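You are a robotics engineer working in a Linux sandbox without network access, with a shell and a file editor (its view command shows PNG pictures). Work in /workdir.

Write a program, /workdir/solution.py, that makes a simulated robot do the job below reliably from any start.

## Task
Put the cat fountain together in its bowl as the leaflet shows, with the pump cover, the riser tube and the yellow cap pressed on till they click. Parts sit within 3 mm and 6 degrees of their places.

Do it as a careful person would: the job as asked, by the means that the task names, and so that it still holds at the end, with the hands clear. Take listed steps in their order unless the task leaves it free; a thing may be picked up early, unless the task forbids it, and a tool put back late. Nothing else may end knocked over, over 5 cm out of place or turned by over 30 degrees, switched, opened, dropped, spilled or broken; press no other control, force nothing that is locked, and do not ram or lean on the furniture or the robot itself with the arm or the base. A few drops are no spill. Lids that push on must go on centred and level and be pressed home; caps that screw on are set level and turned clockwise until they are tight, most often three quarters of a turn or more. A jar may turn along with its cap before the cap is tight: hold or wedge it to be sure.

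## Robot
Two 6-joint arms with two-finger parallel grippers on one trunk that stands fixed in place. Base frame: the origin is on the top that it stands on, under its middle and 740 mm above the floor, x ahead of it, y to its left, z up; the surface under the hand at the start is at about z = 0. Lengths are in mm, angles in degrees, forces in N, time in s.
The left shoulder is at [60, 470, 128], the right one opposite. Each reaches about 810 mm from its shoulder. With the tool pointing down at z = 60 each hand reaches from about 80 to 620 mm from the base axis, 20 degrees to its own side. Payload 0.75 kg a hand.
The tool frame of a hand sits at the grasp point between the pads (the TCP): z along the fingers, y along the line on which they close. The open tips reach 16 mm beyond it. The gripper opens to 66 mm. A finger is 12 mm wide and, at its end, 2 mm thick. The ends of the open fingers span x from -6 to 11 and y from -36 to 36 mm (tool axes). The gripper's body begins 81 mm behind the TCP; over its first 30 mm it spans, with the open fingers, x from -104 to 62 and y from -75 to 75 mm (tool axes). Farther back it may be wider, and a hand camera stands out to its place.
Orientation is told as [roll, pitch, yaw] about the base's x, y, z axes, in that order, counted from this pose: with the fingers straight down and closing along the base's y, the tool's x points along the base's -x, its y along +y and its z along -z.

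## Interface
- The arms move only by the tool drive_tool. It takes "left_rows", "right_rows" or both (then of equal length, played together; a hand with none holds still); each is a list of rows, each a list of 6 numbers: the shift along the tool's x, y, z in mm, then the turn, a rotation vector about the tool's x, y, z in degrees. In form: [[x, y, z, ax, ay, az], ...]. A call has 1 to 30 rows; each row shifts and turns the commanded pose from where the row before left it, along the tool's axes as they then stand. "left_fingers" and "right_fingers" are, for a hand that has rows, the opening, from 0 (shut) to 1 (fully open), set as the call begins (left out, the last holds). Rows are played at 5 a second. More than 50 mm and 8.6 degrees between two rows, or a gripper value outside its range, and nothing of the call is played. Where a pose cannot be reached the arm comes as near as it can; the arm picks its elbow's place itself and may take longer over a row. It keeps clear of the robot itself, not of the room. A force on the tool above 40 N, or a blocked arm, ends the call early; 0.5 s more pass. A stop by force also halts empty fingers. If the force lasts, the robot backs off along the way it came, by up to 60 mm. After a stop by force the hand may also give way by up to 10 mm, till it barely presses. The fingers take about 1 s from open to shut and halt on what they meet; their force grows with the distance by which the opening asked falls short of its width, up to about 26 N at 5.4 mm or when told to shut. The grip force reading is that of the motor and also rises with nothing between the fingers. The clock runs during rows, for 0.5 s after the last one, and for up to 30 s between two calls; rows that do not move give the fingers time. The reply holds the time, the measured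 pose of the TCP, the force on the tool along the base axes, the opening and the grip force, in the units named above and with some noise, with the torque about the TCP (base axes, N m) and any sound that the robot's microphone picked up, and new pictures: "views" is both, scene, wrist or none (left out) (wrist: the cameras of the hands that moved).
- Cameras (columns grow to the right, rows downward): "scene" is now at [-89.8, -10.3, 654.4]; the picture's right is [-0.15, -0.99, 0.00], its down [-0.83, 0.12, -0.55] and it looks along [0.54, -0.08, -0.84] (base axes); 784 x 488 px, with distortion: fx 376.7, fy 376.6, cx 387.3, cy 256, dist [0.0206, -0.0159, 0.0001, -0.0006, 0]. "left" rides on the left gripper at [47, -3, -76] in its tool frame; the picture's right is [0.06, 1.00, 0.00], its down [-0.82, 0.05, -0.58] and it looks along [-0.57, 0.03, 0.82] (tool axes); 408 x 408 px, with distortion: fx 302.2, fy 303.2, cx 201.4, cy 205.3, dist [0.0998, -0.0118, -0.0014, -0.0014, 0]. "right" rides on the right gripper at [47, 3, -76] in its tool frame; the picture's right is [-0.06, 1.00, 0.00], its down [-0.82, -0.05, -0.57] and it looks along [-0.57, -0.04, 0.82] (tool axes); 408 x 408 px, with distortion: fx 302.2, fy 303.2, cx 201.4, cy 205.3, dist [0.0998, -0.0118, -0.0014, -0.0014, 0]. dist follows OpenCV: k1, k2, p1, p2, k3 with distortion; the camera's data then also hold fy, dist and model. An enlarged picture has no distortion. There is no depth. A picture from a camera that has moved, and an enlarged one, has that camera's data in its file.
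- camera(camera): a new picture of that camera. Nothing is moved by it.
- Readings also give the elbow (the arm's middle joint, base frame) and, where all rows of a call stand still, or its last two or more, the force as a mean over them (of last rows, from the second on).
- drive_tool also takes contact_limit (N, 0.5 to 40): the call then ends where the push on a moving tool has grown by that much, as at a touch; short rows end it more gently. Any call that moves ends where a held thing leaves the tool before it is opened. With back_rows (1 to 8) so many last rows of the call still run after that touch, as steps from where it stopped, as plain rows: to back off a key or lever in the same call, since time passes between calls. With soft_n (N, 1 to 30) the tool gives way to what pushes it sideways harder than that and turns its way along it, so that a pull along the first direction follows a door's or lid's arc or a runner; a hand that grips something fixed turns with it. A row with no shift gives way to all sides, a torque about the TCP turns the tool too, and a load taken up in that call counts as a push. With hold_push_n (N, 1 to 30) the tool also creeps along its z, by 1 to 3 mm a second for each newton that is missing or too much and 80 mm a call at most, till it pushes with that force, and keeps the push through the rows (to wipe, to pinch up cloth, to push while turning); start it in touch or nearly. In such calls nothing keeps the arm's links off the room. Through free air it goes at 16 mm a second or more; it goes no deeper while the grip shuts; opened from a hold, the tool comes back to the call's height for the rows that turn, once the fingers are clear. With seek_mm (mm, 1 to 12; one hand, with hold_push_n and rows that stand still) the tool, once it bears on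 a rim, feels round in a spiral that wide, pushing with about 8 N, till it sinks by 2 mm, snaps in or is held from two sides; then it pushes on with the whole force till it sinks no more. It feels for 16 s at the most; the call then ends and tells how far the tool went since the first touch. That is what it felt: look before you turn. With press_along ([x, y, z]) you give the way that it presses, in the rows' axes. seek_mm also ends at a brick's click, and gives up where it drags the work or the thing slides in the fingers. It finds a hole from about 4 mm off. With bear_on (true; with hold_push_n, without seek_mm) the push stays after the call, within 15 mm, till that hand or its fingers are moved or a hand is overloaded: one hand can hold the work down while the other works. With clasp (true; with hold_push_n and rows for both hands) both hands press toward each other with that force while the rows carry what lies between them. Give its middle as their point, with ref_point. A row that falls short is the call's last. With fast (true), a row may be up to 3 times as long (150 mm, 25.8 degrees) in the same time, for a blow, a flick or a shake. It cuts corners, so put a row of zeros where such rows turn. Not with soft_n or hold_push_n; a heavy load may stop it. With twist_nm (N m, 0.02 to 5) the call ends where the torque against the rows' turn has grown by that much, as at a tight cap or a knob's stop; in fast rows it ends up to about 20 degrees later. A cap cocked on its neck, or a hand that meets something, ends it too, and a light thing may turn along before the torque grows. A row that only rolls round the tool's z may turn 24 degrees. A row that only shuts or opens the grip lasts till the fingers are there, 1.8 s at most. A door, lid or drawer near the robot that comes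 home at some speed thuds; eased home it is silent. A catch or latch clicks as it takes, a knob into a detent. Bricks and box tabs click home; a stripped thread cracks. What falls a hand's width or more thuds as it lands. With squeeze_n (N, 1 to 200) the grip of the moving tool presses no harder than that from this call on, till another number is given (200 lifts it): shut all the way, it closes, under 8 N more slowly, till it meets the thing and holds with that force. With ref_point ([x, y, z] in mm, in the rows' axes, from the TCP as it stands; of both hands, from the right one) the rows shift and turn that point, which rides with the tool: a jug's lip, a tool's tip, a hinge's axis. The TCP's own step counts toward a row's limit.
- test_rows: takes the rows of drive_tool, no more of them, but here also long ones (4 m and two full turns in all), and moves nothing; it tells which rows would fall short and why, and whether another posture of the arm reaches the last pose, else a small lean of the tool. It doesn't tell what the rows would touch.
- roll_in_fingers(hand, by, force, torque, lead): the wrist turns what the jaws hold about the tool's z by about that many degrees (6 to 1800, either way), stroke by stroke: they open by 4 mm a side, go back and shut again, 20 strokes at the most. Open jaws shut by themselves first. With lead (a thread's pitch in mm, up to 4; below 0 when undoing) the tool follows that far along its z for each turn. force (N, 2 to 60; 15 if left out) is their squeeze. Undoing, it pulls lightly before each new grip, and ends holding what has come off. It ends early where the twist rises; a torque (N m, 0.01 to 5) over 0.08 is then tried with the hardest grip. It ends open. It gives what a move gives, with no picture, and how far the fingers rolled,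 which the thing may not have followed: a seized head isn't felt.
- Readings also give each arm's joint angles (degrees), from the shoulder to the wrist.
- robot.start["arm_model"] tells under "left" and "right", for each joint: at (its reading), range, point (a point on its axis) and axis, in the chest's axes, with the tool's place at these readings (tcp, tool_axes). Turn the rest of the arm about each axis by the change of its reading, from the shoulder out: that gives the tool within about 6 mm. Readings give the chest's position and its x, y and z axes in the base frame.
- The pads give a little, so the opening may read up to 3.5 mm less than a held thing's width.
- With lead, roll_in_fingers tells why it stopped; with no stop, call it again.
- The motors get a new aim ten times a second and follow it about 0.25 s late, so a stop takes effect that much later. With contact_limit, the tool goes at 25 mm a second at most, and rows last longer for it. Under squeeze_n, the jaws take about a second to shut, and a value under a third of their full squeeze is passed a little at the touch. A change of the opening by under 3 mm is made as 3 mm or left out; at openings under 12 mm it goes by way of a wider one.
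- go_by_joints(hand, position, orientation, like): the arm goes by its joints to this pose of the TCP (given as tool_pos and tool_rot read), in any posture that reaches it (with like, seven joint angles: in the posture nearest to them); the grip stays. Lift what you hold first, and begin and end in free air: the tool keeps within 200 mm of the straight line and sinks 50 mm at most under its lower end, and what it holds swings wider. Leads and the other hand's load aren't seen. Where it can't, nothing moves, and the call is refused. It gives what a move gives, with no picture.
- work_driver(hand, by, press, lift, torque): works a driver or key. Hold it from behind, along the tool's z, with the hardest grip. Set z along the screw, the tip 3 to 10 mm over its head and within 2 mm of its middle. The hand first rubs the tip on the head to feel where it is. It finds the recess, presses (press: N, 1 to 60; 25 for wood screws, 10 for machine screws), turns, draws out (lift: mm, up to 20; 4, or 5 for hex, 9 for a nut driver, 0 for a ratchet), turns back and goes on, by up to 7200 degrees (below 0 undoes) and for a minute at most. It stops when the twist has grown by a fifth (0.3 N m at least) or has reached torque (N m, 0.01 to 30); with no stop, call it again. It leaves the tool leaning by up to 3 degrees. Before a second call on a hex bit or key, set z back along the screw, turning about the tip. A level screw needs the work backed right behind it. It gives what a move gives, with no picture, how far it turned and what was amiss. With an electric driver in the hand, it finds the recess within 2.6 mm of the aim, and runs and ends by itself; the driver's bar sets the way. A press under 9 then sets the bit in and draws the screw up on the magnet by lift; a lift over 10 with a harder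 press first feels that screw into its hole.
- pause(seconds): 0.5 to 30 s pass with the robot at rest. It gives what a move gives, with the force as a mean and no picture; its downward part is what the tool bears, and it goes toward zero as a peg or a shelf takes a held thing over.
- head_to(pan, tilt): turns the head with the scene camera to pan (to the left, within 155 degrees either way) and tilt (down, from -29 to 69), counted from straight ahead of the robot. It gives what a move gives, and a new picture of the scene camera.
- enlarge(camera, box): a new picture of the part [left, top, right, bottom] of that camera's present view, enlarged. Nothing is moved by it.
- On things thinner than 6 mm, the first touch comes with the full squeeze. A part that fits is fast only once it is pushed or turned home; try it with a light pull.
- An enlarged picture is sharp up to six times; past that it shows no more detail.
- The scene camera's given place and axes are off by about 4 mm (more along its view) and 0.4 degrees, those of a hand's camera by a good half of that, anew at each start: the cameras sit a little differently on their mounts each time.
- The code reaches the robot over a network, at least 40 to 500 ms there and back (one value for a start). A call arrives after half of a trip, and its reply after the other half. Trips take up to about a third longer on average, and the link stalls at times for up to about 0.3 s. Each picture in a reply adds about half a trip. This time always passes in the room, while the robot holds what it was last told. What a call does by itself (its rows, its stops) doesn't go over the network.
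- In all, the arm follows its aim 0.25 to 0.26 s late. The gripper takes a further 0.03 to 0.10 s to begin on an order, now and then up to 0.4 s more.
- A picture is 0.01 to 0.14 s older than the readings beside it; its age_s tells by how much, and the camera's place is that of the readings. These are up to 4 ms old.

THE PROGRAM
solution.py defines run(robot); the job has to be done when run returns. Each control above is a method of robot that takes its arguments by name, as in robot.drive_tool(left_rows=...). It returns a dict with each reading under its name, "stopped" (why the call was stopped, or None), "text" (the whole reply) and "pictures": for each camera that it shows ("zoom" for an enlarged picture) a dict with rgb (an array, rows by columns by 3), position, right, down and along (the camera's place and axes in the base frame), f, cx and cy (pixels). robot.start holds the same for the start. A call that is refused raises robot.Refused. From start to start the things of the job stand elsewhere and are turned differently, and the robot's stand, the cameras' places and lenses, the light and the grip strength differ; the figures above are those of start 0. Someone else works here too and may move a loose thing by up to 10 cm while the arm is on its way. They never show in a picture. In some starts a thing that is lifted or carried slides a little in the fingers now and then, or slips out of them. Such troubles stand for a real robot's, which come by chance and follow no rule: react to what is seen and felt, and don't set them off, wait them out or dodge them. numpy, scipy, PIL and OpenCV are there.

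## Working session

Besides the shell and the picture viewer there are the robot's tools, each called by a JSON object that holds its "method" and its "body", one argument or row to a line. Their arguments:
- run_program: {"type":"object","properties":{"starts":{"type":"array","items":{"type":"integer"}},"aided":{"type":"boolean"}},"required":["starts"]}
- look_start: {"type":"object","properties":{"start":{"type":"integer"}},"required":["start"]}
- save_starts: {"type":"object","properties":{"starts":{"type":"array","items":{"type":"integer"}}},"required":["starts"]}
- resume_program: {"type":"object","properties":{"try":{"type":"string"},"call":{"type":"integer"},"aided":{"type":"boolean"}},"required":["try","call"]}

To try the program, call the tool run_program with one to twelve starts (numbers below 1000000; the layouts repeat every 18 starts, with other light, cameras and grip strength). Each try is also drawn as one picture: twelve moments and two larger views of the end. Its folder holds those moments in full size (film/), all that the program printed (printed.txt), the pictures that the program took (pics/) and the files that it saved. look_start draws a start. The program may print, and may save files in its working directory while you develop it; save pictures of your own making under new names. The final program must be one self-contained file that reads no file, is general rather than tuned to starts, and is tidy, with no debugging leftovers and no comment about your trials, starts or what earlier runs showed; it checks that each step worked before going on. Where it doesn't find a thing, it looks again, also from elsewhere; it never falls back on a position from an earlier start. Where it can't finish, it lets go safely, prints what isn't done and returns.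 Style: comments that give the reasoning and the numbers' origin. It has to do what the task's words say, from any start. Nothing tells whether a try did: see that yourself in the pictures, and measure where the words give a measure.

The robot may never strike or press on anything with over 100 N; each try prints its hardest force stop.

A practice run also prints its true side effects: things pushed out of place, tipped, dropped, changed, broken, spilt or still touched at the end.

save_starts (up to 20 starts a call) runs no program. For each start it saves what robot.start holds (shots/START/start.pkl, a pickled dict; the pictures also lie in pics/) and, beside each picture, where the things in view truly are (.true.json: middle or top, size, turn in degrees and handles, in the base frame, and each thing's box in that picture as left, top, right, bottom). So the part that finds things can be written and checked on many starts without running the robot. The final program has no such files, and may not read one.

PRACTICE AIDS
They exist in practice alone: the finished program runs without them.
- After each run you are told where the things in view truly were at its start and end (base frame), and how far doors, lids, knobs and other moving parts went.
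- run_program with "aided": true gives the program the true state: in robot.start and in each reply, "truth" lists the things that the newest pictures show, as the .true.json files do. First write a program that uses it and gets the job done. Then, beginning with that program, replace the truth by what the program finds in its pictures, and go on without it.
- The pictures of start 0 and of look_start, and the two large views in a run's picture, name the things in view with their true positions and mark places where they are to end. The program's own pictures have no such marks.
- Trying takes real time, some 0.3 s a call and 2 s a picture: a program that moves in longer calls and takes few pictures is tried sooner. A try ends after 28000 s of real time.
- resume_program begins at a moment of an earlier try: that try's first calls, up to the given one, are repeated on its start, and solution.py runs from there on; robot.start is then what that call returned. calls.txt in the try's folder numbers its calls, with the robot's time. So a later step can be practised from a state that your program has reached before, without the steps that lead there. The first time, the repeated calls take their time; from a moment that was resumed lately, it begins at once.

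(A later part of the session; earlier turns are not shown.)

```bash
cd /workdir/dev; cat m3_parts.py m4_arm.py
```

```text
# ----------------------------------------------------------------------------
# The parts. Sizes were measured on pictures of each part from above, aside and below.
# ----------------------------------------------------------------------------

def slab(outline, low, high):
    """The edges of a flat piece whose outline runs anticlockwise."""
    corners = np.array(outline, float)
    ends = list(zip(corners, np.roll(corners, -1, 0)))
    outward = [np.r_[unit((b - a)[::-1] * [1, -1]), 0] for a, b in ends]
    lines = []
    for k, ((a, b), out) in enumerate(zip(ends, outward)):
        lines += [((*a, high), (*b, high), out, UP), ((*a, low), (*b, low), out, -UP)]
        if np.cross(outward[k - 1], out)[2] > 0.7:
            lines.append(((*a, low), (*a, high), out, outward[k - 1]))
    return lines


def box(low, high):
    return slab([low[:2], (high[0], low[1]), high[:2], (low[0], high[1])], low[2], high[2])


def strokes(*points):
    """Edges on a face that looks up."""
    return [(a, b, UP, UP) for a, b in zip(points, points[1:])]


def around(lines, count):
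    return [np.array(line, float) @ yawed(360 / count * k).T for k in range(count) for line in lines]


def arc(radius, chord, count):
    """The part of a circle that lies beyond x = chord."""
    a = np.linspace(-1, 1, count) * np.arccos(chord / radius)
    return np.column_stack([np.cos(a), np.sin(a)]) * radius


FULL_SQUEEZE = 200      # this squeeze_n lifts the limit on the grip
OVERTURNED = 50         # a part tilted by more cannot be taken in the usual way


class Part:
    """A kind of part.

    period: the turn after which it looks the same (0: round). The fingers take it at grip (x, and the
    tips' height), where it is width wide, with the tool's x at one of the headings grip_turns;
    under the tips it reaches up to floor. In the fountain its underside lies at the height seat,
    having first met another part at the height lead; the fingertips cannot get lower than stop.
    push: the fingers' opening for pressing on its top, and that top's height.
    waist: the height at which it is held to stand it up again, if it can be.
    """

    def __init__(self, name, shape, colour, period=0, grip=None, width=0.0, grip_turns=(0,), floor=0.0, rest=0.0,
                 seat=0.0, lead=0.0, stop=0.0, clicks=False, push=None, waist=None, squeeze=FULL_SQUEEZE):
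        self.name, self.shape, self.colour, self.period = name, shape, np.array(colour, float), period
        self.grip, self.width, self.grip_turns, self.floor = grip, width, grip_turns, floor
        self.rest, self.seat, self.lead, self.stop = rest, seat, lead, stop
        self.clicks, self.push, self.waist, self.squeeze = clicks, push, waist, squeeze

    def alike(self, pose):
        """The poses in which the part looks as at this one."""
        return turned(pose, range(0, 360, self.period or 15))

    def apart(self, one, other):
        """How far its middle lies apart in these two poses; a cartridge's turn counts as well."""
        spin = abs(wrap(one.yaw - other.yaw)) if self.period == 360 else 0
        return norm(one(self.shape.middle) - other(self.shape.middle)) + np.radians(spin) * self.shape.radius

    def resting(self, spot, axes):
        """The pose with these axes in which its middle is over the spot and its lowest corner at the spot's height."""
        return Pose(spot - np.r_[axes[:2] @ self.shape.middle, (self.shape.corners @ axes[2]).min()], axes)

    def grasps(self, source, goal):
        """The tool's poses in the part's frame for bringing it from source to goal, with their costs, the best first."""
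        if source.tilt > OVERTURNED:
            return [(0.3 * abs(more), self.waist_grasp((source.tilt + goal.tilt) / 2 + more, roll, (source.tilt, goal.tilt)))
                    for more in (0, 4, -4, 8, -8, 15, -15, 25, -25) for roll in (0, 180)]
        # A leaning hand presses badly: at 40 degrees it pushes as much aside as down.
        return [(0.5 * abs(lean) + 2.0 * self.clicks * max(0, abs(lean) - 15) + 0.05 * abs(wrap(angle, 90)), self.grasp(angle, lean))
                for lean in (0, 5, -5, 10, -10, 15, -15, 20, -20, 25, -25, 30, -30, 35, -35, 40) for angle in self.grip_turns]

    def grasp(self, angle, lean):
        """A grasp from above that leans about the line on which the fingers close."""
        axes = yawed(angle) @ pitched(-lean) @ TOOL_DOWN
        # A leaning tip's lower corner, up to 8.5 mm from the pad's middle, has to clear the floor.
        tips = max(self.grip[1], self.floor + 1.5 + 8.5 * np.sin(np.radians(abs(lean))))
        depth = min(5.0, (self.shape.height - tips) / 2)
        return Pose([self.grip[0], 0, tips + depth * axes[2, 2] ** 2], axes) @ Pose([-PAD, 0, depth * -axes[2, 2] - TIP])

    def waist_grasp(self, lean, roll, tilts):
        """A grasp at any lean whose tips clear the table when the part lies at each of these tilts."""
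        tool = Pose([0, 0, self.waist], pitched(-lean) @ yawed(roll) @ TOOL_DOWN) @ Pose([-PAD, 0, 6 - TIP])
        for tilt in tilts:
            up = pitched(-tilt) @ UP
            short = (self.shape.corners @ up).min() + 1.5 - (tool(finger_points(self.width)) @ up).min()
            tool = tool.shifted(up * max(short, 0))
        return tool


BOWL = Part("bowl", Shape(
    [(0, 0), (74, 0), (78, 3), (86, 72), (80, 72), (79, 44), (73, 44), (72, 14), (66, 8), (31, 8), (31, 15), (26, 15),
     (24, 12), (24, 8), (0, 8)],
    circles=[(86, 72), (80, 72), (72, 14), (66, 8), (31, 15), (26, 15)]), (-0.35, -0.62, 0.36))
PUMP = Part("pump", Shape(
    [(0, 0), (21.5, 0), (23, 1.8), (23, 18.7), (13.4, 18.7), (13.4, 21.2), (12.4, 22), (12.2, 18.8), (7.8, 18.8),
     (6.5, 17.6), (6.5, 7), (0, 7)],
    circles=[(23, 1.8), (23, 18.7), (12.3, 22), (7.8, 18.8), (6.5, 17.6)], sides=[((23, 1.8), (23, 18.7))],
    marks=lambda r, z: r < 14),
    (-1.17, -0.13, 0.27), grip=(0, 9), width=46, floor=7, seat=7.2, lead=15, stop=15, waist=10)
IMPELLER = Part("impeller", Shape(
    [(0, 0), (5, 0), (6, 1.2), (6, 12.6), (3.8, 12.6), (3.8, 22), (0, 22)],
    circles=[(6, 1.2), (6, 12.6), (3.8, 22)], sides=[((6, 1.2), (6, 12.6))],
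    lines=around(box((3.8, -0.95, 12.6), (10.4, 0.95, 21.5)), 4),
    blocks=[((-10.4, -0.95, 12.6), (10.4, 0.95, 21.5)), ((-0.95, -10.4, 12.6), (0.95, 10.4, 21.5))]),
    (0.09, -0.10, 0.24), 90, grip=(0, 10), width=21, seat=14.5, lead=27, stop=30)
COVER = Part("pump cover", Shape(
    [(14.6, 0), (23, 0), (23, 13), (22, 14), (4.7, 14), (4.7, 21.5), (3.4, 24), (0, 24), (0, 11), (13.6, 11), (13.6, 1)],
    circles=[(14.6, 0), (13.6, 11), (23, 0), (23, 13), (22, 14), (4.7, 14), (3.4, 24)],
    sides=[((23, 0), (23, 13)), ((4.7, 14), (4.7, 21.5))], marks=lambda r, z: r < 15),
    (-0.08, -0.15, 0.32), grip=(0, 2.5), width=46, seat=26.4, lead=31, stop=26, clicks=True, push=(24, 14), waist=8)
# Gripped across, the foam gets too oval for the cover, so it is taken by its wall.
SLEEVE = Part("foam sleeve", Shape(
    [(25, 0), (29.5, 0), (29.5, 26), (23.75, 26), (23.75, 2)],
    circles=[(29.5, 0), (29.5, 26), (23.75, 26), (23.75, 2)], sides=[((29.5, 0), (29.5, 26))]),
    (-0.41, -0.38, 0.65), grip=(26.6, 18), width=5.75, grip_turns=(90, 270), seat=15, lead=40.4, stop=40.4, squeeze=6)
RISER = Part("riser tube", Shape(
    [(5.9, 0), (7.3, 0), (7.3, 74), (6.2, 76), (5, 76), (5, 1)],
    circles=[(7.3, 0), (7.3, 74), (5, 76)], sides=[((7.3, 0), (7.3, 74))]),
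    (0.25, -0.10, 0.27), grip=(0, 50), width=14.6, rest=12, seat=40.4, lead=50.4, clicks=True, waist=50)
CARRIER = Part("filter carrier", Shape(
    [(10, 0), (77.5, 0), (79, 1.5), (79, 16), (76.5, 16), (76.5, 2.5), (14, 2.5), (14, 22), (8, 22), (8, 2)],
    circles=[(79, 1.5), (79, 16), (76.5, 16), (76.5, 2.5), (14, 22), (7.9, 22)], sides=[((14, 2.5), (14, 22))],
    lines=around(box((14, -1.6, 2.5), (76.5, 1.6, 12.4)), 2), blocks=[((-76.5, -1.6, 2.5), (76.5, 1.6, 12.4))],
    marks=lambda r, z: (r > 15) & (r < 76)),
    (0.25, -0.13, 0.31), 180, grip=(0, 6), width=28, grip_turns=(0, 20, -20, 40, -40), floor=2.5,
    seat=44, lead=116.4)
TAB = ((41.2, -12.7, 8), (48.8, 12.7, 18.9))
CARTRIDGE = Part("filter cartridge", Shape(
    [], lines=slab(np.vstack([arc(73.5, 3, 19), arc(17, 3, 7)[::-1]]), 0, 7.7) + box(*TAB), blocks=[TAB],
    marks=lambda r, z: z > 7.9),
    (-0.33, -0.14, 0.30), 360, grip=(45, 9.8), width=8, grip_turns=(90, 270), floor=8, seat=46.7, lead=66)
DISH = Part("drinking dish", Shape(
    [(10, 2), (77, 0), (79, 6), (85, 6), (85, 7.2), (14, 7.5), (14, 22), (8, 22), (8, 4)],
    circles=[(85, 7.2), (76.7, 7.2), (14, 22), (7.9, 22)], sides=[((14, 9), (14, 22))],
    lines=around(strokes((55, -1.5, 7.6), (69, -1.5, 7.2)) + strokes((55, 1.5, 7.6), (69, 1.5, 7.2)), 12),
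    marks=lambda r, z: r < 70),
    (-0.27, -0.18, 0.26), 30, grip=(0, 10.5), width=28, grip_turns=(0, 15), floor=8.5, seat=66, lead=116.4)
PETAL = [(12, 4.7, 5.1), (19.6, 8.3, 4.3), (22.9, 7.7, 4), (26.6, 3.4, 3.6)]
FLOWER = Part("flower", Shape(
    [(10, 0), (12, 0), (12, 18), (8, 18), (8, 2)], circles=[(12, 18), (8, 18)], sides=[((12, 6), (12, 18))],
    lines=around(strokes(*PETAL, (27.7, 0, 3.5), *[(x, -y, z) for x, y, z in PETAL[::-1]]), 6),
    marks=lambda r, z: r < 12.1),
    (-0.05, 0.24, 0.42), 60, grip=(0, 7), width=24, grip_turns=(0, 15, 30, 45), floor=5.2, seat=88, lead=116.4)
CAP = Part("yellow cap", Shape(
    [(8.5, 0), (11.5, 0), (11.5, 12), (8, 15.5), (0, 15.5), (0, 8), (7.4, 8), (7.4, 1)],
    circles=[(8.5, 0), (7.4, 8), (11.5, 0), (11.5, 12), (8, 15.5)], sides=[((11.5, 0), (11.5, 12))]),
    (-0.18, -0.02, -1.07), grip=(0, 2), width=23, seat=108.3, lead=116.4, stop=106, clicks=True, push=(0, 15.5), waist=7)
# The leaflet's board leans back by 30 degrees from its front edge.
LEAFLET = Part("leaflet", Shape(
    [], lines=strokes((0, -210, 3), (153, -210, 265), (153, 210, 265), (0, 210, 3), (0, -210, 3))), (0.14, -0.11, 0.26), 360)
# The bowl's rim alone, which stays in sight whatever is in the bowl.
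RIM = Shape([(0, 0), (74, 0), (86, 72), (0, 71)], circles=[(86, 72), (80, 72)])


# ----------------------------------------------------------------------------
# The arms
# ----------------------------------------------------------------------------

# Link lengths, from arm_model with all joints turned back to zero.
ELBOW = np.array([59.55, 0.0, 300.0])
FOREARM, HAND = 300.0, 199.8
OPEN = 66.0             # full opening of the fingers
TIP = 16.0              # the tips reach this far beyond the TCP
PAD = 2.5               # middle of the pads along the tool's x: the tips span x from -6 to 11
SIGHT = unit(np.array([-0.57, 0.0, 0.82]))      # the hand camera's line of sight in the tool's axes
# Rough masses (kg) along the upper arm, forearm and hand; only the sag that they give is used.
UPPER_MASS, FORE_MASSES, HAND_MASS = (0.79, 0.7), ((0.32, 0.35), (0.41, 0.85)), (0.67, 0.475)
# Measured by moving each joint to and fro: it rests SAG degrees per N m of weight beyond its
# command, and friction holds it STICK degrees short (at the shoulder more under load).
SAG = np.array([0.0, 0.172, 0.155, 0.0, 0.0, 0.0])
STICK = np.array([0.26, 0.07, 0.45, 0.1, 0.08, 0.22])
STICK_LOADED = np.array([0.0, 0.095, 0.0, 0.0, 0.0, 0.0])
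STIFFNESS = np.array([43.0, 265.0, 227.0, 10.0, 37.0, 10.0])        # N m a radian, from pushing on the table


class Trouble(Exception):
    """A step did not go as it should."""


class Arm:
    """One arm. Poses are true ones: the joint readings' offsets are taken out once they are known."""

    def __init__(self, rig, hand):
        self.rig, self.hand = rig, hand
        model = rig.reply["arm_model"][hand]
        self.shoulder = np.add(rig.reply["chest position"], model["point"][1]).round()
        self.side = 1 if hand == "right" else -1
        self.offsets = np.zeros(6)          # true joint angles less their readings
        self.command, self.command_known = self.read_pose(rig.reply), False
        self.q = self.solve(self.command)   # joint readings
        self.mounts = []                    # the camera in the tool's frame, as told
        self.mount_error = np.zeros(6)
        self.calibrated = False
        self.width = OPEN
        self.take(rig.reply)

    # Kinematics

    def chain(self, q):
        """The tool's pose for these joint angles, and each joint's axis and place."""
        waist = yawed(self.side * q[0])
        upper = waist @ pitched(q[1])
        fore = upper @ pitched(q[2])
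        rolled = fore @ yawed(self.side * q[3])
        hand = rolled @ pitched(q[4])
        elbow = self.shoulder + upper @ ELBOW
        wrist = elbow + fore[:, 2] * FOREARM
        axes = np.array([self.side * UP, waist[:, 1], waist[:, 1], self.side * fore[:, 2], rolled[:, 1], self.side * hand[:, 2]])
        places = np.array([self.shoulder, self.shoulder, elbow, wrist, wrist, wrist])
        return Pose(wrist + hand[:, 2] * HAND, hand @ yawed(self.side * q[5])), axes, places

    def solve(self, pose):
        """Joint angles for a pose of the tool, elbow up. Beyond reach the arm is just stretched."""
        wrist = pose.p - HAND * pose.R[:, 2] - self.shoulder
        upper, crank = norm(ELBOW), np.arctan2(ELBOW[0], ELBOW[2])
        bend = np.arccos(np.clip((wrist @ wrist - upper ** 2 - FOREARM ** 2) / (2 * upper * FOREARM), -1, 1))
        lift = (np.arctan2(norm(wrist[:2]), wrist[2]) - crank
                - np.arctan2(FOREARM * np.sin(bend), upper + FOREARM * np.cos(bend)))
        waist, lift, bend = heading(wrist), np.degrees(lift), np.degrees(bend + crank)
        m = (yawed(waist) @ pitched(lift + bend)).T @ pose.R
        roll, pitch, spin = np.degrees([np.arctan2(m[1, 2], m[0, 2]), np.arccos(np.clip(m[2, 2], -1, 1)),
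                                        np.arctan2(m[2, 1], -m[2, 0])])
        return np.array([self.side * waist, lift, bend, self.side * roll, pitch, self.side * spin])

    def ease(self, pose):
        """Degrees that the tightest joint has to spare at this pose.

        The limits lie a little inside the joints' ranges, and keep the elbow and wrist from
        getting straight, where small moves of the tool take large ones of the joints.
        """
        q = self.solve(pose)
        return float(np.minimum(q - [-150, -95, 30, -80, 15, -165], [150, 65, 172, 80, 120, 165] - q).min())

    def lever(self, q, point):
        """Millimetres that the point moves for a degree of each joint (3 by 6)."""
        _, axes, places = self.chain(q)
        return np.radians(np.cross(axes, point - places)).T

    def aim(self, q, way):
        """The command under which the joints come to rest at q, each moving its way (-1 to 1)."""
        tool, axes, (_, shoulder, elbow, wrist, _, _) = self.chain(q)
        beyond = [(m, elbow + (wrist - elbow) * at) for m, at in FORE_MASSES]
        beyond.append((HAND_MASS[0], wrist + (tool.p - wrist) * HAND_MASS[1]))
        upper = (UPPER_MASS[0], shoulder + (elbow - shoulder) * UPPER_MASS[1])
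        load = np.zeros(6)
        for j, place, masses in ((1, shoulder, beyond + [upper]), (2, elbow, beyond)):
            load[j] = sum(m * axes[j] @ np.cross(at - place, -9.81e-3 * UP) for m, at in masses)
        return q - SAG * load + way * (STICK + STICK_LOADED * np.abs(load))

    # Readings

    def read_pose(self, reply):
        axes = Rotation.from_euler("xyz", reply[self.hand + "_tool_rot"], degrees=True).as_matrix()
        return Pose(reply[self.hand + "_tool_pos"], axes @ TOOL_DOWN)

    def take(self, reply):
        pose = self.read_pose(reply)
        self.q = self.solve(pose)
        self.width = reply[self.hand + "_gripper_width"]
        self.force = np.array(reply[self.hand + "_wrist_force"])
        if self.hand in reply.get("pictures", {}):
            self.mounts.append(pose.inv() @ camera_pose(reply["pictures"][self.hand]))

    @property
    def pose(self):
        return self.chain(self.q + self.offsets)[0]

    @property
    def told_mount(self):
        return Pose(np.mean([m.p for m in self.mounts], 0), Rotation.from_matrix([m.R for m in self.mounts]).mean().as_matrix())

    @property
    def mount(self):
        return self.told_mount.nudged(self.mount_error)

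    def pieces(self):
        """Points that span the motor behind the shoulder, the upper arm, the forearm and the hand."""
        tool, _, (_, shoulder, elbow, wrist, _, _) = self.chain(self.q + self.offsets)
        cube = np.array([(x, y, z) for x in (-45, 45) for y in (-45, 45) for z in (-45, 45)])
        links = [np.vstack([a + cube, b + cube]) for a, b in ((shoulder - [130, 0, 80], shoulder), (shoulder, elbow), (elbow, wrist))]
        return links + [tool(np.vstack([hand_points(OPEN), finger_points(OPEN)]))]

    def view(self, picture):
        """The hand camera's picture, at its true pose and with the fingers marked as hidden."""
        view = View(picture)
        self.q = view.joints = self.solve(view.pose @ self.told_mount.inv())
        view.tool = self.pose
        view.pose = view.tool @ self.mount
        # A finger's outline (x, z, thickness) as this camera shows it, a little enlarged.
        outline = [(-1.5, 16.5, 2.5), (10, 16.5, 2.5), (-12, -46, 20), (21, -32, 16), (36, -60, 22)]
        for side in (-1, 1):
            corners = [(x, side * (self.width / 2 + y), z) for x, z, thick in outline for y in (0, thick)]
            view.hide(view.tool(corners), view.f * (0.016 if self.calibrated else 0.06))
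        return view

    def look(self, points=None, margin=10.0):
        """A picture, enlarged to these points and margin mm around them."""
        if points is None:
            return self.view(self.rig.robot.camera(camera=self.hand)["pictures"][self.hand])
        return self.view(self.rig.enlarged(self.hand, self.pose @ self.mount, points, margin))

    # Moves

    def play(self, commands, width=None, **options):
        """Sends the arm through these joint commands, one to a row."""
        rows = []
        for q in commands:
            goal = self.chain(q)[0]
            step = goal.minus(self.command)
            pieces = int(max(norm(step[:3]) / 48, norm(step[3:]) / 8.3)) + 1      # a row's limits
            for _ in range(pieces):
                back = self.command.R.T
                rows.append(np.r_[back @ step[:3], back @ step[3:]] / pieces)
                self.command = self.command.nudged(step / pieces)
        if width is not None:
            options[self.hand + "_fingers"] = float(np.clip(width / OPEN, 0, 1))
        views = options.pop("views", "none")
        for k in range(0, len(rows), 30):
            options[self.hand + "_rows"] = [row.tolist() for row in rows[k:k + 30]]
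            reply = self.rig.call("drive_tool", views=views if k + 30 >= len(rows) else "none", **options)
            if reply["stopped"]:
                self.command, self.command_known = self.chain(self.aim(self.q, 0.0))[0], False
                raise Trouble(f"the {self.hand} arm was stopped: {reply['stopped']}")
        return reply

    def follow(self, path, **options):
        """Leads the joints through the readings in path, each commanded ahead by its friction."""
        path = np.array([self.q] + list(path))
        way, commands = np.zeros(6), []
        for k in range(1, len(path)):
            change = path[min(k + 1, len(path) - 1)] - path[k - 1]
            way = np.where(np.abs(change) > 0.03, np.sign(change), way)
            commands.append(self.aim(path[k], way))
        # Two rows to catch up. Then the commands go to the middle of the friction's band, where
        # the joints do not creep.
        return self.play(commands + commands[-1:] * 2 + [self.aim(path[-1], 0.0)], **options)

    def move(self, *goals, speed=150.0, **options):
        """Straight lines through the goals, gently started and ended."""
        poses = [self.pose, *goals]
        steps = [b.minus(a) for a, b in zip(poses, goals)]
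        spins = np.diff([self.solve(pose)[5] for pose in poses])
        times = np.cumsum([0.0] + [max(norm(step[:3]) / speed, max(norm(step[3:]), abs(spin)) / 28.0, 1e-3)
                                   for step, spin in zip(steps, spins)])
        shares = np.linspace(0, 1, int(times[-1] * 5 * 1.3) + 2)[1:]
        path = []
        for at in np.interp(shares - 0.3 * np.sin(2 * np.pi * shares) / (2 * np.pi), times / times[-1], range(len(poses))):
            k = min(int(at), len(steps) - 1)
            path.append(self.solve(poses[k].nudged(steps[k] * (at - k))) - self.offsets)
        return self.follow(path, **options)

    def jump(self, goal):
        """Goes there by the joints. Rows count from the command, which only this makes known."""
        q = self.aim(self.solve(goal) - self.offsets, 0.0)
        command = self.chain(q)[0]
        angles = Rotation.from_matrix(command.R @ TOOL_DOWN).as_euler("xyz", degrees=True)
        self.rig.call("go_by_joints", hand=self.hand, position=command.p.tolist(), orientation=angles.tolist(),
                      like=np.insert(q, 2, 0.0).tolist())
        self.command, self.command_known = command, True

    def admits(self, *goals):
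        """Whether the robot lets the arm go through these poses, which it does not near its own body."""
        rows, last = [], self.command
        for goal in goals:
            goal = self.chain(self.aim(self.solve(goal) - self.offsets, 0.0))[0]
            step = goal.minus(last)
            rows.append(np.r_[last.R.T @ step[:3], last.R.T @ step[3:]].tolist())
            last = goal
        return "fall short" not in self.rig.robot.test_rows(**{self.hand + "_rows": rows})["text"]

    def line_up(self, point, goal, within=0.4):
        """Turns the wrist till a dip of the shoulder will take a point (tool frame) to goal.

        Waist and elbow move in jerks of a millimetre or two, so they are left standing. The wrist
        follows small commands with some scatter, so it may need a few goes. Returns the miss.
        """
        command, extra = self.solve(self.command), np.zeros(2)
        for attempt in range(13):
            lever = self.lever(self.q + self.offsets, self.pose(point))[:, [1, 3, 4]]
            step = np.linalg.solve(lever, goal - self.pose(point))[1:]
            miss = step * np.linalg.norm(lever[:, 1:], axis=0)
            off = np.abs(miss) > within + 0.03 * attempt
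            if not off.any() or attempt == 12:
                return norm(miss)
            before = self.q[3:5]
            command[3:5] = np.where(off, before + step + np.sign(step) * (0.06 + extra), before)
            self.play([command] * 2)
            extra = np.where(off & (np.abs(self.q[3:5] - before) < 0.07), extra + 0.06, 0.0)

    def dip(self, depth):
        """Lowers the tool by the shoulder alone, so that it stays lined up."""
        command, q = self.solve(self.command), self.q.copy()
        rate = self.lever(q + self.offsets, self.pose.p)[2, 1]
        commands = []
        for share in (0.0, 0.35, 0.7, 1.0, 1.0):
            command[1] = self.aim(q - np.eye(6)[1] * share * depth / rate, 1.0)[1]
            commands.append(command.copy())
        return self.play(commands)

    def press(self, point, force):
        """Bears straight down on a point with about this force, and lets up again."""
        q = self.q.copy()
        torque = -np.degrees(self.lever(q + self.offsets, point)[2]) * force / 1000
        rest = self.aim(q, 0.0)
        push = self.aim(q, np.clip(torque, -1, 1)) - rest + np.degrees(torque / STIFFNESS)
        reply = self.play([rest + push * share for share in (0.25, 0.45, 0.6, 0.75, 0.9, 1, 1, 1)])
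        note("press", force, np.array(reply[self.hand + "_mean force"]))
        self.play([self.aim(self.q, 0.0) + push * share for share in (0.6, 0.3, 0.0)])

    def fingers(self, width, **options):
        """Sets the opening, and waits for the fingers: they take about 1 s for the whole way."""
        self.play([self.solve(self.command)] * 5, width=width, **options)

    def facing(self, point, lean=0.0, roll=0.0):
        """Tool axes at point: the tips lean away from the shoulder; roll 0 has the camera on its side."""
        return yawed(heading(point - self.shoulder)) @ pitched(-lean) @ yawed(roll) @ TOOL_DOWN


class Rig:
    """The robot, with its latest readings."""

    def __init__(self, robot):
        self.robot, self.reply = robot, robot.start
        self.lenses = {name: (p["f"], np.array([p["cx"], p["cy"]]), np.array(p["rgb"].shape[1::-1]))
                       for name, p in robot.start["pictures"].items()}
        self.arms = [Arm(self, "right"), Arm(self, "left")]
        self.snaps = 0          # how many clicks the microphone has picked up

    def call(self, name, **arguments):
        self.reply = getattr(self.robot, name)(**arguments)
        for arm in self.arms:
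            arm.take(self.reply)
        self.snaps += "snap" in str(self.reply.get("heard"))
        if self.reply.get("heard"): note("heard", self.reply["heard"])
        return self.reply

    def enlarged(self, camera, pose, points, margin):
        f, centre, size = self.lenses[camera]
        d = pose.inv()(np.reshape(points, (-1, 3)))
        uv = centre + f * d[:, :2] / np.maximum(d[:, 2:], 20.0)
        low, high = np.clip(uv.min(0), 0, size), np.clip(uv.max(0), 0, size)
        # The box has the picture's shape, and is enlarged six times at most.
        part = np.clip(((high - low + 2 * margin * f / max(d[:, 2].mean(), 20.0)) / size).max(), 1 / 6, 1.0)
        corner = np.clip((low + high - size * part) / 2, 0, size * (1 - part))
        box = np.r_[corner, corner + size * part].round().astype(int).tolist()
        return self.robot.enlarge(camera=camera, box=box)["pictures"]["zoom"]
```

```bash
cd /workdir/dev; cat m5_plan.py m6_cal.py
```

```text
# ----------------------------------------------------------------------------
# Planning
# ----------------------------------------------------------------------------

class Thing:
    """A part and where it is."""

    def __init__(self, part, pose):
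        self.part, self.pose = part, pose

    @property
    def solid(self):
        return self.part.shape, self.pose


# The trunk and the arms' bases, each with its foot: x, y, radius and height.
ROBOT_BODY = ((0, 0, 50, 12), (0, 0, 28, 500), (60, 470, 92, 60), (60, 470, 42, 170), (60, -470, 92, 60), (60, -470, 42, 170))


class Relief:
    """A map of how high things reach over the table, each grown sideways by 8 mm."""
    CELL, CORNER = 4.0, np.array([-300.0, -900.0])

    def __init__(self, things, least=0.0):
        self.heights = np.full((300, 450), least, np.float32)
        for x, y, radius, top in ROBOT_BODY:
            self.cover(ring(radius) + [x, y, 0], top)
        for thing in things:
            pose = thing.pose
            if thing.part is BOWL:
                for a, b in zip(ring(83), np.roll(ring(83), 1, 0)):
                    self.cover(pose([a * 0.96, b * 0.96, b * 1.04, a * 1.04]), BOWL.shape.height)
                self.cover(pose(ring(80)), 15)
            elif thing.part is LEAFLET:
                for x in range(0, 190, 10):
                    self.cover(pose([(x, -210, 0), (x, 210, 0), (x + 10, 210, 0), (x + 10, -210, 0)]), min(1.73 * (x + 10), 265))
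            else:
                corners = pose(thing.part.shape.corners)
                self.cover(corners, corners[:, 2].max())
        self.heights = cv2.dilate(self.heights, cv2.getStructuringElement(cv2.MORPH_ELLIPSE, (5, 5)))

    def cells(self, points):
        return np.clip(np.round((points[..., :2] - self.CORNER) / self.CELL).astype(np.int32), 0, np.array(self.heights.shape) - 1)

    def cover(self, points, top):
        layer = np.zeros_like(self.heights)
        cv2.fillConvexPoly(layer, cv2.convexHull(self.cells(points)[:, ::-1].astype(np.int32)), float(top))
        np.maximum(self.heights, layer, out=self.heights)

    def under(self, points):
        i, j = np.moveaxis(self.cells(points), -1, 0)
        return self.heights[i, j]

    def clearance(self, points):
        return float((points[:, 2] - self.under(points)).min())


def ring(radius):
    a = np.radians(np.arange(0, 360, 15))
    return radius * np.column_stack([np.cos(a), np.sin(a), 0 * a])


def finger_points(width):
    return np.array([(x, side * (width / 2 + y), z) for side in (-1, 1)
                     for xs, y, z in (((-6, 11), 2, TIP), ((-9, 16), 11, -12)) for x in xs])


def hand_points(width):
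    """Points on the hand above the fingers' ends: their roots, the camera, the body and the wrist."""
    roots = [(x, side * (width / 2 + 22), -48) for x in (-14, 10, 34) for side in (-1, 1)]
    camera = [(x, y, -60) for x in (33, 62) for y in (-20, 0, 20)]
    body = [(x, y, -81) for x in np.linspace(-104, 62, 9) for y in np.linspace(-75, 75, 8)]
    wrist = [(x, y, z) for x in (-60, 60) for y in (-40, 0, 40) for z in (-140, -200)]
    return np.array(roots + camera + body + wrist)


def underside(shape):
    """Points over a part's underside, close enough that the riser cannot pass between them."""
    hull = cv2.convexHull(shape.corners[:, :2].astype(np.float32))
    grid = np.arange(-80.0, 81.0, 16.0)
    return np.vstack([shape.corners] + [(x, y, 0) for x in grid for y in grid if cv2.pointPolygonTest(hull, (x, y), False) > 0])


def travel(arm, goal, things, load=np.zeros((0, 3)), **options):
    """Takes the hand and its load (points in the tool's frame) to goal, over or round the things."""
    if not arm.command_known:
        arm.move(arm.pose.raised(30), speed=60)
        arm.jump(arm.pose)
    # Someone may have moved a low part, so all of the table counts as 28 mm high, as the holder's peg is.
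    relief = Relief(things, 28.0)
    points = np.vstack([hand_points(arm.width), finger_points(arm.width), load])
    start = arm.pose
    ends = np.array([arm.solve(start), arm.solve(goal)])
    outs = np.array([start.p, goal.p]) - arm.shoulder
    polar = np.array([(norm(out[:2]), heading(out), out[2]) for out in outs])
    shares = np.linspace(0, 1, int(max(norm(goal.p - start.p) / 14, np.abs(ends[1] - ends[0]).max() / 5)) + 3)
    routes = []
    # The hand swings round its shoulder; drawn in or pushed out on the way it may get by lower.
    for bulge in (0, -60, 60, -120, -200):
        poses = []
        for share in shares:
            radius, azimuth, height = polar[0] + (polar[1] - polar[0]) * share
            place = arm.shoulder + yawed(azimuth) @ [radius + bulge * np.sin(np.pi * share), 0, height]
            poses.append(Pose(place, arm.chain(ends[0] + (ends[1] - ends[0]) * share)[0].R))
        needs = np.array([max(0.0, 12.0 - relief.clearance(pose(points))) for pose in poses])
        # The hand is up two poses (about 25 mm) ahead of each obstacle, and climbs 20 mm a pose.
        apart = np.abs(np.arange(len(poses))[:, None] - np.arange(len(poses)))
        lifts = np.maximum((needs - 20.0 * np.maximum(apart - 2, 0)).max(1), 0.0)
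        poses = [pose.raised(lift) for pose, lift in zip(poses, lifts)]
        routes.append((lifts.max() + 0.3 * abs(bulge) + 100.0 * max(0.0, -min(arm.ease(pose) for pose in poses)), poses, lifts))
        if routes[-1][0] < 18:
            break
    _, poses, lifts = min(routes, key=lambda route: route[0])
    if lifts[0] > 3:
        arm.move(poses[0], speed=100)
    if lifts[-1] > 3:
        arm.move(*poses[1:])
        return arm.move(goal, speed=80, **options)
    return arm.move(*poses[1:], **options)


def home(arm):
    """In front of its shoulder the hand is out of the scene camera's way."""
    return Pose(arm.shoulder + [240, 0, 110], TOOL_DOWN)


def park(arm, things):
    if norm(arm.pose.p - home(arm).p) > 30:
        travel(arm, home(arm), things)


class Plan:
    """A transfer: arm takes the part at source with its tool at grasp (part's frame), and sets it at goal."""

    def __init__(self, cost, arm, grasp, source, goal, opening):
        self.cost, self.arm, self.grasp, self.source, self.goal, self.opening = cost, arm, grasp, source, goal, opening


def awkwardness(arm, tool, rise, relief, points):
    """How ill a pose of the tool suits the arm, which also has to reach rise mm above it."""
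    above = tool.raised(rise)
    if norm(above.p - HAND * above.R[:, 2] - arm.shoulder) > 2 * FOREARM or arm.ease(above) < 1 or arm.ease(tool) < 1:
        return np.inf
    room = relief.clearance(tool(points))
    if room < 3:
        return np.inf
    q = arm.solve(tool)
    # A camera tells distance worst. If it looks from aside, that error is sideways, where it matters.
    oblique = np.degrees(np.arccos(-tool.R[2] @ SIGHT))
    # A nearly straight elbow steers badly; a rolled wrist only costs time.
    return (0.5 * max(0.0, 55 - arm.solve(above)[2]) + 0.6 * max(0.0, 15 - room) + max(0.0, oblique - 45)
            + 0.15 * abs(q[3]) + 0.04 * abs(q[5]))


def crowding(part, tool, relief):
    """A cost for how near the open fingers come to other things, and the best opening.

    The relief is 8 mm wider than the things, so a low cost means little room, not yet a touch.
    """
    options = []
    for cost, spare in ((0, 22), (6, 9)):
        opening = min(part.width + spare, OPEN)
        points = tool(np.vstack([finger_points(opening), finger_points(part.width) * [0.3, 1, 1]]))
        overlap = np.maximum(relief.under(points) - points[:, 2] - 8, 0).sum()
        options.append((cost + 0.5 * overlap if overlap < 120 and points[:, 2].min() > -4 else np.inf, opening))
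    return min(options)


def transfers(arms, part, sources, goals, rise, relief):
    """The ways to bring the part from any source to any goal, coming down from rise mm above; the best first."""
    closed, opened = hand_points(part.width + 12), hand_points(min(part.width + 22, OPEN))
    plans = []
    for slant, grasp in part.grasps(sources[0], goals[0]):
        if len(plans) > 40 and slant > min(plan.cost for plan in plans) + 8:
            break
        for arm in arms:
            last, goal = min(((awkwardness(arm, goal @ grasp, rise, relief, closed), goal) for goal in goals), key=lambda c: c[0])
            for source in sources if last < np.inf else ():
                first = awkwardness(arm, source @ grasp, 70, relief, opened)
                crowd, opening = crowding(part, source @ grasp, relief) if first < np.inf else (np.inf, 0)
                if crowd < np.inf:
                    plans.append(Plan(slant + 0.5 * first + crowd + last, arm, grasp, source, goal, opening))
    return sorted(plans, key=lambda plan: plan.cost)


# ----------------------------------------------------------------------------
# Calibration
# ----------------------------------------------------------------------------

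def adjust(arms, sightings, rough):
    """Fits joint offsets and camera mounts so that all sightings show one level bowl on the table.

    A sighting is (arm, joint readings, the bowl in the camera's frame). Returns the bowl's place
    and each sighting's miss in mm.
    """
    middle = BOWL.shape.middle
    mounts = {arm: arm.told_mount for arm in arms}

    def misses(x):
        out = []
        for arm, q, seen in sightings:
            own = x[3 + 12 * arms.index(arm):][:12]
            bowl = arm.chain(q + own[:6])[0] @ mounts[arm].nudged(own[6:]) @ seen
            # A sighting is good to about 0.2 mm and 0.1 degrees.
            out.append(np.r_[(bowl(middle) - middle - x[:3]) / 0.2, np.degrees(bowl.R[:2, 2]) / 0.1])
        return np.array(out)

    # What the robot's description allows: some degrees at the joints, some mm at the cameras.
    start = np.r_[rough, np.zeros(12 * len(arms))]
    allowed = np.r_[6, 6, 0.3, np.tile([2, 1, 1, 3, 3, 3, 3, 2, 4, 0.3, 0.3, 0.3], len(arms))]
    x = least_squares(lambda x: np.r_[misses(x).ravel(), (x - start) / allowed], start, loss="soft_l1", x_scale=allowed).x
    for k, arm in enumerate(arms):
        arm.offsets, arm.mount_error = x[3 + 12 * k:9 + 12 * k], x[9 + 12 * k:15 + 12 * k]
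    return x[:3], 0.2 * np.linalg.norm(misses(x)[:, :3], axis=1)


def sight_bowl(arm, view, place, sure):
    """The bowl near place, in a picture of a hand whose pose is as yet unsure by some degrees."""
    along = unit(place - view.pose.p)
    tilts, depths = ((0,), (-4, 0, 4)) if sure else ((-5, -2.5, 0, 2.5, 5), (-12, -6, 0, 6, 12))
    middle = BOWL.shape.middle
    guesses = [Pose(place + middle + along * d, turn([a, b, 0])) @ Pose(-middle) for a in tilts for b in tilts for d in depths]
    return locate(view, BOWL.shape, guesses, 15 if sure else 35, spread_of(10, 10, 3, 0.1), level=False, tries=6)


# Lean, sideways lean, roll and distance from the bowl for the calibration's pictures: the leans
# tell the camera's height on the hand, the rolls its place across, the distances the elbow's offset.
CALIBRATION_VIEWS = [(5, 0, 0, 230), (20, 10, 25, 190), (0, 10, 70, 210), (-8, 0, 30, 170),
                     (22, -8, 0, 260), (0, -10, -70, 210), (18, -10, -35, 180), (-8, 0, 0, 180)]


def viewpoint(arm, place, relief, lean, sideways, roll, distance):
    """A pose from which the hand's camera looks at place, leaning more where the arm needs it."""
    for more in range(0, 40, 3):
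        axes = turn(unit((place - arm.shoulder) * [1, 1, 0]) * sideways) @ arm.facing(place, lean + more, roll)
        camera = Pose(R=axes) @ arm.mount
        pose = Pose(place + UP * 40 - camera.p - camera.R[:, 2] * distance, axes)
        pose.p[2] = max(pose.p[2], 135.0)
        if arm.ease(pose) > 3 and relief.clearance(pose(hand_points(OPEN))) > 35:
            return pose
    return None


def calibrate(rig, place, things):
    """Calibrates both arms on the bowl, which stands near place. Returns its true place."""
    sightings, relief = [], Relief(things)
    for arm in rig.arms:
        for spec in CALIBRATION_VIEWS:
            pose = viewpoint(arm, place, relief, *spec)
            if pose is None:
                continue
            view = arm.view(travel(arm, pose, things, views="wrist")["pictures"][arm.hand])
            fit = sight_bowl(arm, view, place, arm.calibrated)
            if fit.share > 0.55:
                sightings.append((arm, view.joints, view.pose.inv() @ fit.pose))
                place, misses = adjust(rig.arms, sightings, place)
                arm.calibrated = sum(s[0] is arm for s in sightings) >= 4
        park(arm, things)
        if not arm.calibrated or np.sort(misses)[-2] > 1.5:
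            raise Trouble(f"the {arm.hand} hand's pictures of the bowl do not agree")
    note("cal", place, round(misses.max(), 1), len(misses), *[a.offsets for a in rig.arms])
    return place
```

```bash
cd /workdir/dev; cat m7_survey.py; cat tplan.py; cat e20.py log.py dbg.py mk.sh
```

```text
# ----------------------------------------------------------------------------
# Finding the things on the table
# ----------------------------------------------------------------------------

class Head:
    """The scene camera. Its tilt of 55 degrees shows all of the table that the hands reach."""

    def __init__(self, rig):
        self.rig, self.told, self.error = rig, None, np.zeros(3)

    def look(self, points=None, margin=10.0):
        if points is None:
            view = View(self.rig.call("head_to", pan=0, tilt=55)["pictures"]["scene"])
            self.told = view.pose
        else:
            view = View(self.rig.enlarged("scene", self.told.shifted(self.error), points, margin))
        view.pose = view.pose.shifted(self.error)
        return view


def table_grid(step):
    """Points over the part of the table that the hands can reach, and a little more."""
    return np.stack(np.meshgrid(np.arange(-60, 780, step), np.arange(-660, 661, step), [0.0], indexing="ij"), -1)[:, :, 0]


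def tones(view):
    """Brightness, redness and blueness of each pixel, as logarithms of its ratio to the table's wood."""
    logs = np.log(view.image + 4.0)
    tone = np.dstack([logs.mean(2), logs[..., 0] - logs[..., 1], np.maximum(logs[..., 2] - logs[..., 1], -1.4)])
    uv = view.project(table_grid(8.0))
    seen = view.sample(uv[view.open_at(uv)], tone)
    # Wood is reddish and low in blue under any of the cameras' colour casts.
    wood = seen[(seen[:, 1] > 0.02) & (np.abs(seen[:, 2] + 0.35) < 0.2)]
    return tone - np.median(wood if len(wood) else seen, 0)


def likeness(view, off, unknown):
    """From 1 for pixels whose tone is well within its tolerance (off < 1) to 0."""
    like = (1 / (1 + (off ** 2).sum(2) ** 2)).astype(np.float32)
    like[view.hidden > 0] = like[[0, -1]] = like[:, [0, -1]] = unknown
    return like


def likely_places(view, tone, part):
    """Poses at which the part's outline is filled with its colour and has wood round it, the best first."""
    # Shade changes brightness far more than hue; wood looks paler where it is lit more.
    own = likeness(view, (tone - part.colour) / (0.4 * np.abs(part.colour) + [0.35, 0.06, 0.06]), 0.0)
    wood = likeness(view, (tone - tone[..., :1].clip(-0.1, 0.3) * [0, -0.2, 0.35]) / [0.7, 0.13, 0.14], 0.4)
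    own, shape = own * (1 - wood), part.shape
    grid = table_grid(np.clip(shape.radius / 6, 3, 10))
    rests = [pose @ Pose(-shape.middle * [1, 1, 0])
             for pose in turned(Pose(UP * part.rest), range(0, 360, 20) if part is CARTRIDGE else [0])]
    # Spots a little within the outline: each lies a fifth of the way from one corner to another.
    pairs = np.random.default_rng(0).choice(shape.corners, (2, 60))
    spots = 0.8 * pairs[0] + 0.2 * pairs[1]
    merits = []
    for rest in rests:
        corners = rest(shape.corners)
        inner = np.mean([view.sample(view.project(grid + spot), own) for spot in rest(spots)], 0)
        outline = []
        for way in ring(1.0)[::2]:
            # The outline is made by the part's foot on the near side and by its top on the far side.
            near, far = (corners[np.argmax(corners @ (way + UP * slant))] for slant in (-0.5, 0.5))
            outline.append(grid + 9 * way + np.where(((grid - view.pose.p) @ way > 0)[..., None], far, near))
        outline = [a + (b - a) * share for a, b in zip(outline, np.roll(outline, 1, 0))
                   for share in np.linspace(0, 1, int(np.abs(b - a).mean() / 12) + 1, endpoint=False)]
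        merits.append(inner * np.mean([view.sample(view.project(spot), wood) for spot in outline], 0) ** 2)
    best, merit = np.argmax(merits, 0), np.max(merits, 0)
    peaks = np.argwhere((merit == cv2.dilate(merit, np.ones((9, 9), np.uint8))) & (merit > 0.05))
    peaks = peaks[np.argsort(-merit[tuple(peaks.T)])]
    return [rests[best[i, j]].shifted(grid[i, j]) for i, j in peaks]


def confirm(eye, part, place, known):
    """The fit of the part near place in an enlarged picture."""
    shape = part.shape
    view = eye.look(place(shape.corners), 15 + shape.radius)
    # Steps of turn move the part's rim by about 4 mm.
    step = max(4.0, 230 / shape.radius)
    angles = np.arange(-40, 41, step) if part is CARTRIDGE else np.arange(0, part.period or 1, step)
    guesses = [pose.raised(up) @ Pose(-shape.middle) for pose in turned(place @ Pose(shape.middle), angles) for up in (-4, 0, 4)]
    others = [thing.solid for thing in known if thing.part is BOWL]
    return locate(view, shape, guesses, 10 + 0.15 * shape.radius, spread_of(5, 3, 0.3, 5 if part.period else 0.01), others, tries=8)


def find_leaflet(view, bowl):
    """The leaflet stands somewhere behind the bowl and faces the robot."""
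    guesses = [Pose(bowl.pose.p + [x, y, 0], yawed(angle))
               for x in range(110, 300, 30) for y in range(-150, 151, 60) for angle in range(-15, 16, 3)]
    fit = locate(view, LEAFLET.shape, guesses, 35, spread_of(20, 2, 0.5, 4), [bowl.solid], tries=12)
    note("leaflet", fit, fit.pose.p, round(fit.pose.yaw))
    return [Thing(LEAFLET, fit.pose.upright())] if fit.share > 0.25 else []


def hide_robot(view, arms):
    for x, y, radius, top in ROBOT_BODY:
        # Above 80 mm the trunk leans back, out of the pictures.
        view.hide(np.vstack([ring(radius), ring(radius) + UP * min(top, 80)]) + [x, y, 0], 2)
    for arm in arms:
        for piece in arm.pieces():
            view.hide(piece, 2)


def search(eye, wanted, known):
    """The wanted parts that a camera shows among the known things."""
    view = eye.look()
    hide_robot(view, [arm for arm in eye.rig.arms if arm is not eye])
    tone, found = tones(view), []
    # A large part has room for a small one of its colour, so the large ones are taken out first.
    for part in sorted(wanted, key=lambda part: -part.shape.radius):
        for thing in known + found:
            view.hide(thing.pose(thing.part.shape.corners), 2)
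        for place in likely_places(view, tone, part)[:3]:
            fit = confirm(eye, part, place, known + found)
            note("confirm", part.name, fit, fit.pose.p, round(fit.pose.yaw))
            if fit.share > 0.4:
                found.append(Thing(part, fit.pose.upright()))
                if part is BOWL:
                    found += find_leaflet(view, found[-1])
                break
    return found
from lib import *
import lib,time
exec(open('dbg.py').read().split('_print=print')[0]); lib.note=lambda *a:None
log=loadlog('009_start0'); rig=rig_of(log,CAL0); Job.allows=lambda s,p:True
for s in range(18):
    job=Job.__new__(Job); job.rig=rig; T=true_things(truth(s))
    job.built=[t for t in T if t.part is BOWL]; job.loose=[t for t in T if t.part not in (BOWL,HOLDER)]; row=[]; t0=time.time(); job.holder=job.lying(RISER)[0].pose.p
    for part,under in STEPS:
        seats=job.seats(part)
        plan,t=max([(job.plan(t,part.alike(t.pose),seats,job.rise(part)),t) for t in job.lying(part)],key=lambda o:o[0].cost if o[0] else -1)
        row.append('  ---  ' if plan is None else '%s%2d c%-2d'%(plan.arm.hand[0],round(180-plan.grasp.tilt),plan.cost))
        if plan is None or plan.cost>35:
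            c,f=job.relay(t,seats); row[-1]+='(%.0f %s)'%(c,f and f.goal.p[:2])
        job.loose.remove(t); job.built.append(Thing(part,plan.goal if plan else seats[0]))
    print('%2d'%s,' '.join(row),round(time.time()-t0))
_run=run
def run(robot):
    robot=ROBOT[0]=Log(robot)
    try: _run(robot)
    finally: robot.save(); dump()
import pickle
np.set_printoptions(suppress=True,precision=2,linewidth=200)
class Log:
    def __init__(s,robot):
        s.robot=robot; s.start=robot.start; s.Refused=robot.Refused; s.log=[('start',{},s.strip(robot.start))]; s.n=0
    def strip(s,r):
        r=dict(r); r['pictures']={k:{a:b for a,b in p.items() if a!='rgb'} for k,p in r.get('pictures',{}).items()}; return r
    def __getattr__(s,name):
        def f(**kw):
            s.n+=1
            try: r=getattr(s.robot,name)(**kw)
            except s.Refused as e:
                s.log.append((name,kw,{'refused':str(e)})); raise
            s.log.append((name,kw,s.strip(r))); return r
        return f
    def save(s): pickle.dump(s.log,open('log.pkl','wb'))
DBG=[]; ROBOT=[None]
_locate=locate
def locate(view,shape,guesses,span,spread,others=(),**kw):
    f=_locate(view,shape,guesses,span,spread,others,**kw); LAST[:]=[view,shape,f,others]; return f
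LAST=[]; VIEWS=[]; JOB=[]
_init=Job.__init__
def _i(s,r): _init(s,r); JOB[:]=[s]
Job.__init__=_i
def note(*a):
    out=[]
    for k,x in enumerate(a):
        if isinstance(x,Fit):
            ref=a[k+1] if k+1<len(a) and isinstance(a[k+1],Pose) else x.pose
            out.append('%.2f/%d'%(x.share,x.count)+' d'+str(np.round(x.pose.minus(ref),1)))
            if LAST:
                VIEWS.append((ROBOT[0].n,a[0],a[1] if isinstance(a[1],str) else '',LAST[0].pose.p,LAST[0].pose.R,x.pose.p,x.pose.R,x.share,[(t.part.name,t.pose.p,t.pose.R) for t in JOB[0].built] if JOB else []))
                view,shape,f,others=LAST; im=view.rgb.copy(); im[view.hidden>0]=im[view.hidden>0]*0.7+[0,0,60]
                for u in view.project(x.pose(visible_edges(view,shape,x.pose,others,7.)[0])): cv2.circle(im,tuple(np.round(u*16).astype(int)),18,(255,0,0),-1,cv2.LINE_AA,4)
                im=cv2.resize(im,(300,300),interpolation=cv2.INTER_AREA); t='%d %s %.2f'%(ROBOT[0].n,a[0],x.share)
                cv2.putText(im,t,(3,14),0,0.5,(255,255,255),3); cv2.putText(im,t,(3,14),0,0.5,(200,0,0),1); DBG.append(im)
        elif isinstance(x,Pose): pass
        elif isinstance(x,np.ndarray): out.append(str(np.round(x,1)))
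        else: out.append(str(x))
    open('notes.txt','a').write('%d %s\n'%(ROBOT[0].n,' '.join(' '.join(out).split())))
def dump():
    pickle.dump((VIEWS,[(a.offsets,a.mount_error) for a in JOB[0].rig.arms]),open('views.pkl','wb'))
    for p in range(0,len(DBG),24):
        ims=DBG[p:p+24]; ims+= [ims[0]*0]*(-len(ims)%6)
        cv2.imwrite('fits%d.jpg'%(p//24),np.vstack([np.hstack(ims[r:r+6]) for r in range(0,len(ims),6)])[...,::-1])
HOLDER=Part('holder',Shape([],lines=box((-29,-22,0),(81,22,12))),(0,0,0),360)
NAMES={'fountain bowl':BOWL,'fountain pump':PUMP,'impeller':IMPELLER,'foam sleeve':SLEEVE,'filter carrier':CARRIER,'filter cartridge':CARTRIDGE,'drinking dish':DISH,'fountain flower':FLOWER,'pump cover':COVER,'riser tube':RISER,'bubbler cap':CAP,'drying holder':HOLDER,'leaflet':LEAFLET}
def true_things(T):
    out=[]
    for t in T:
        p=NAMES[t['name']]; c=np.array([*t['centre'][:2],t['foot_top_z'][0]]); pose=Pose(c,yawed(t['yaw']))
        if p is CARTRIDGE: pose=pose@Pose(R=yawed(90))@Pose([-38.2,0,0])
        if p is HOLDER: pose=pose@Pose([-26,0,0])
        if p is LEAFLET: pose=pose@Pose(R=yawed(90))@Pose([-96.5,0,0])
        out.append(Thing(p,pose))
    return out
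_print=print
def print(*a):
    _print(ROBOT[0].n,*a); _print(ROBOT[0].n,'>>>',*a,file=open('notes.txt','a'))
#!/bin/bash
cd /workdir/dev; cat m[0-9]_*.py log.py dbg.py "$@" > ../solution.py; python3 -m py_compile ../solution.py
```

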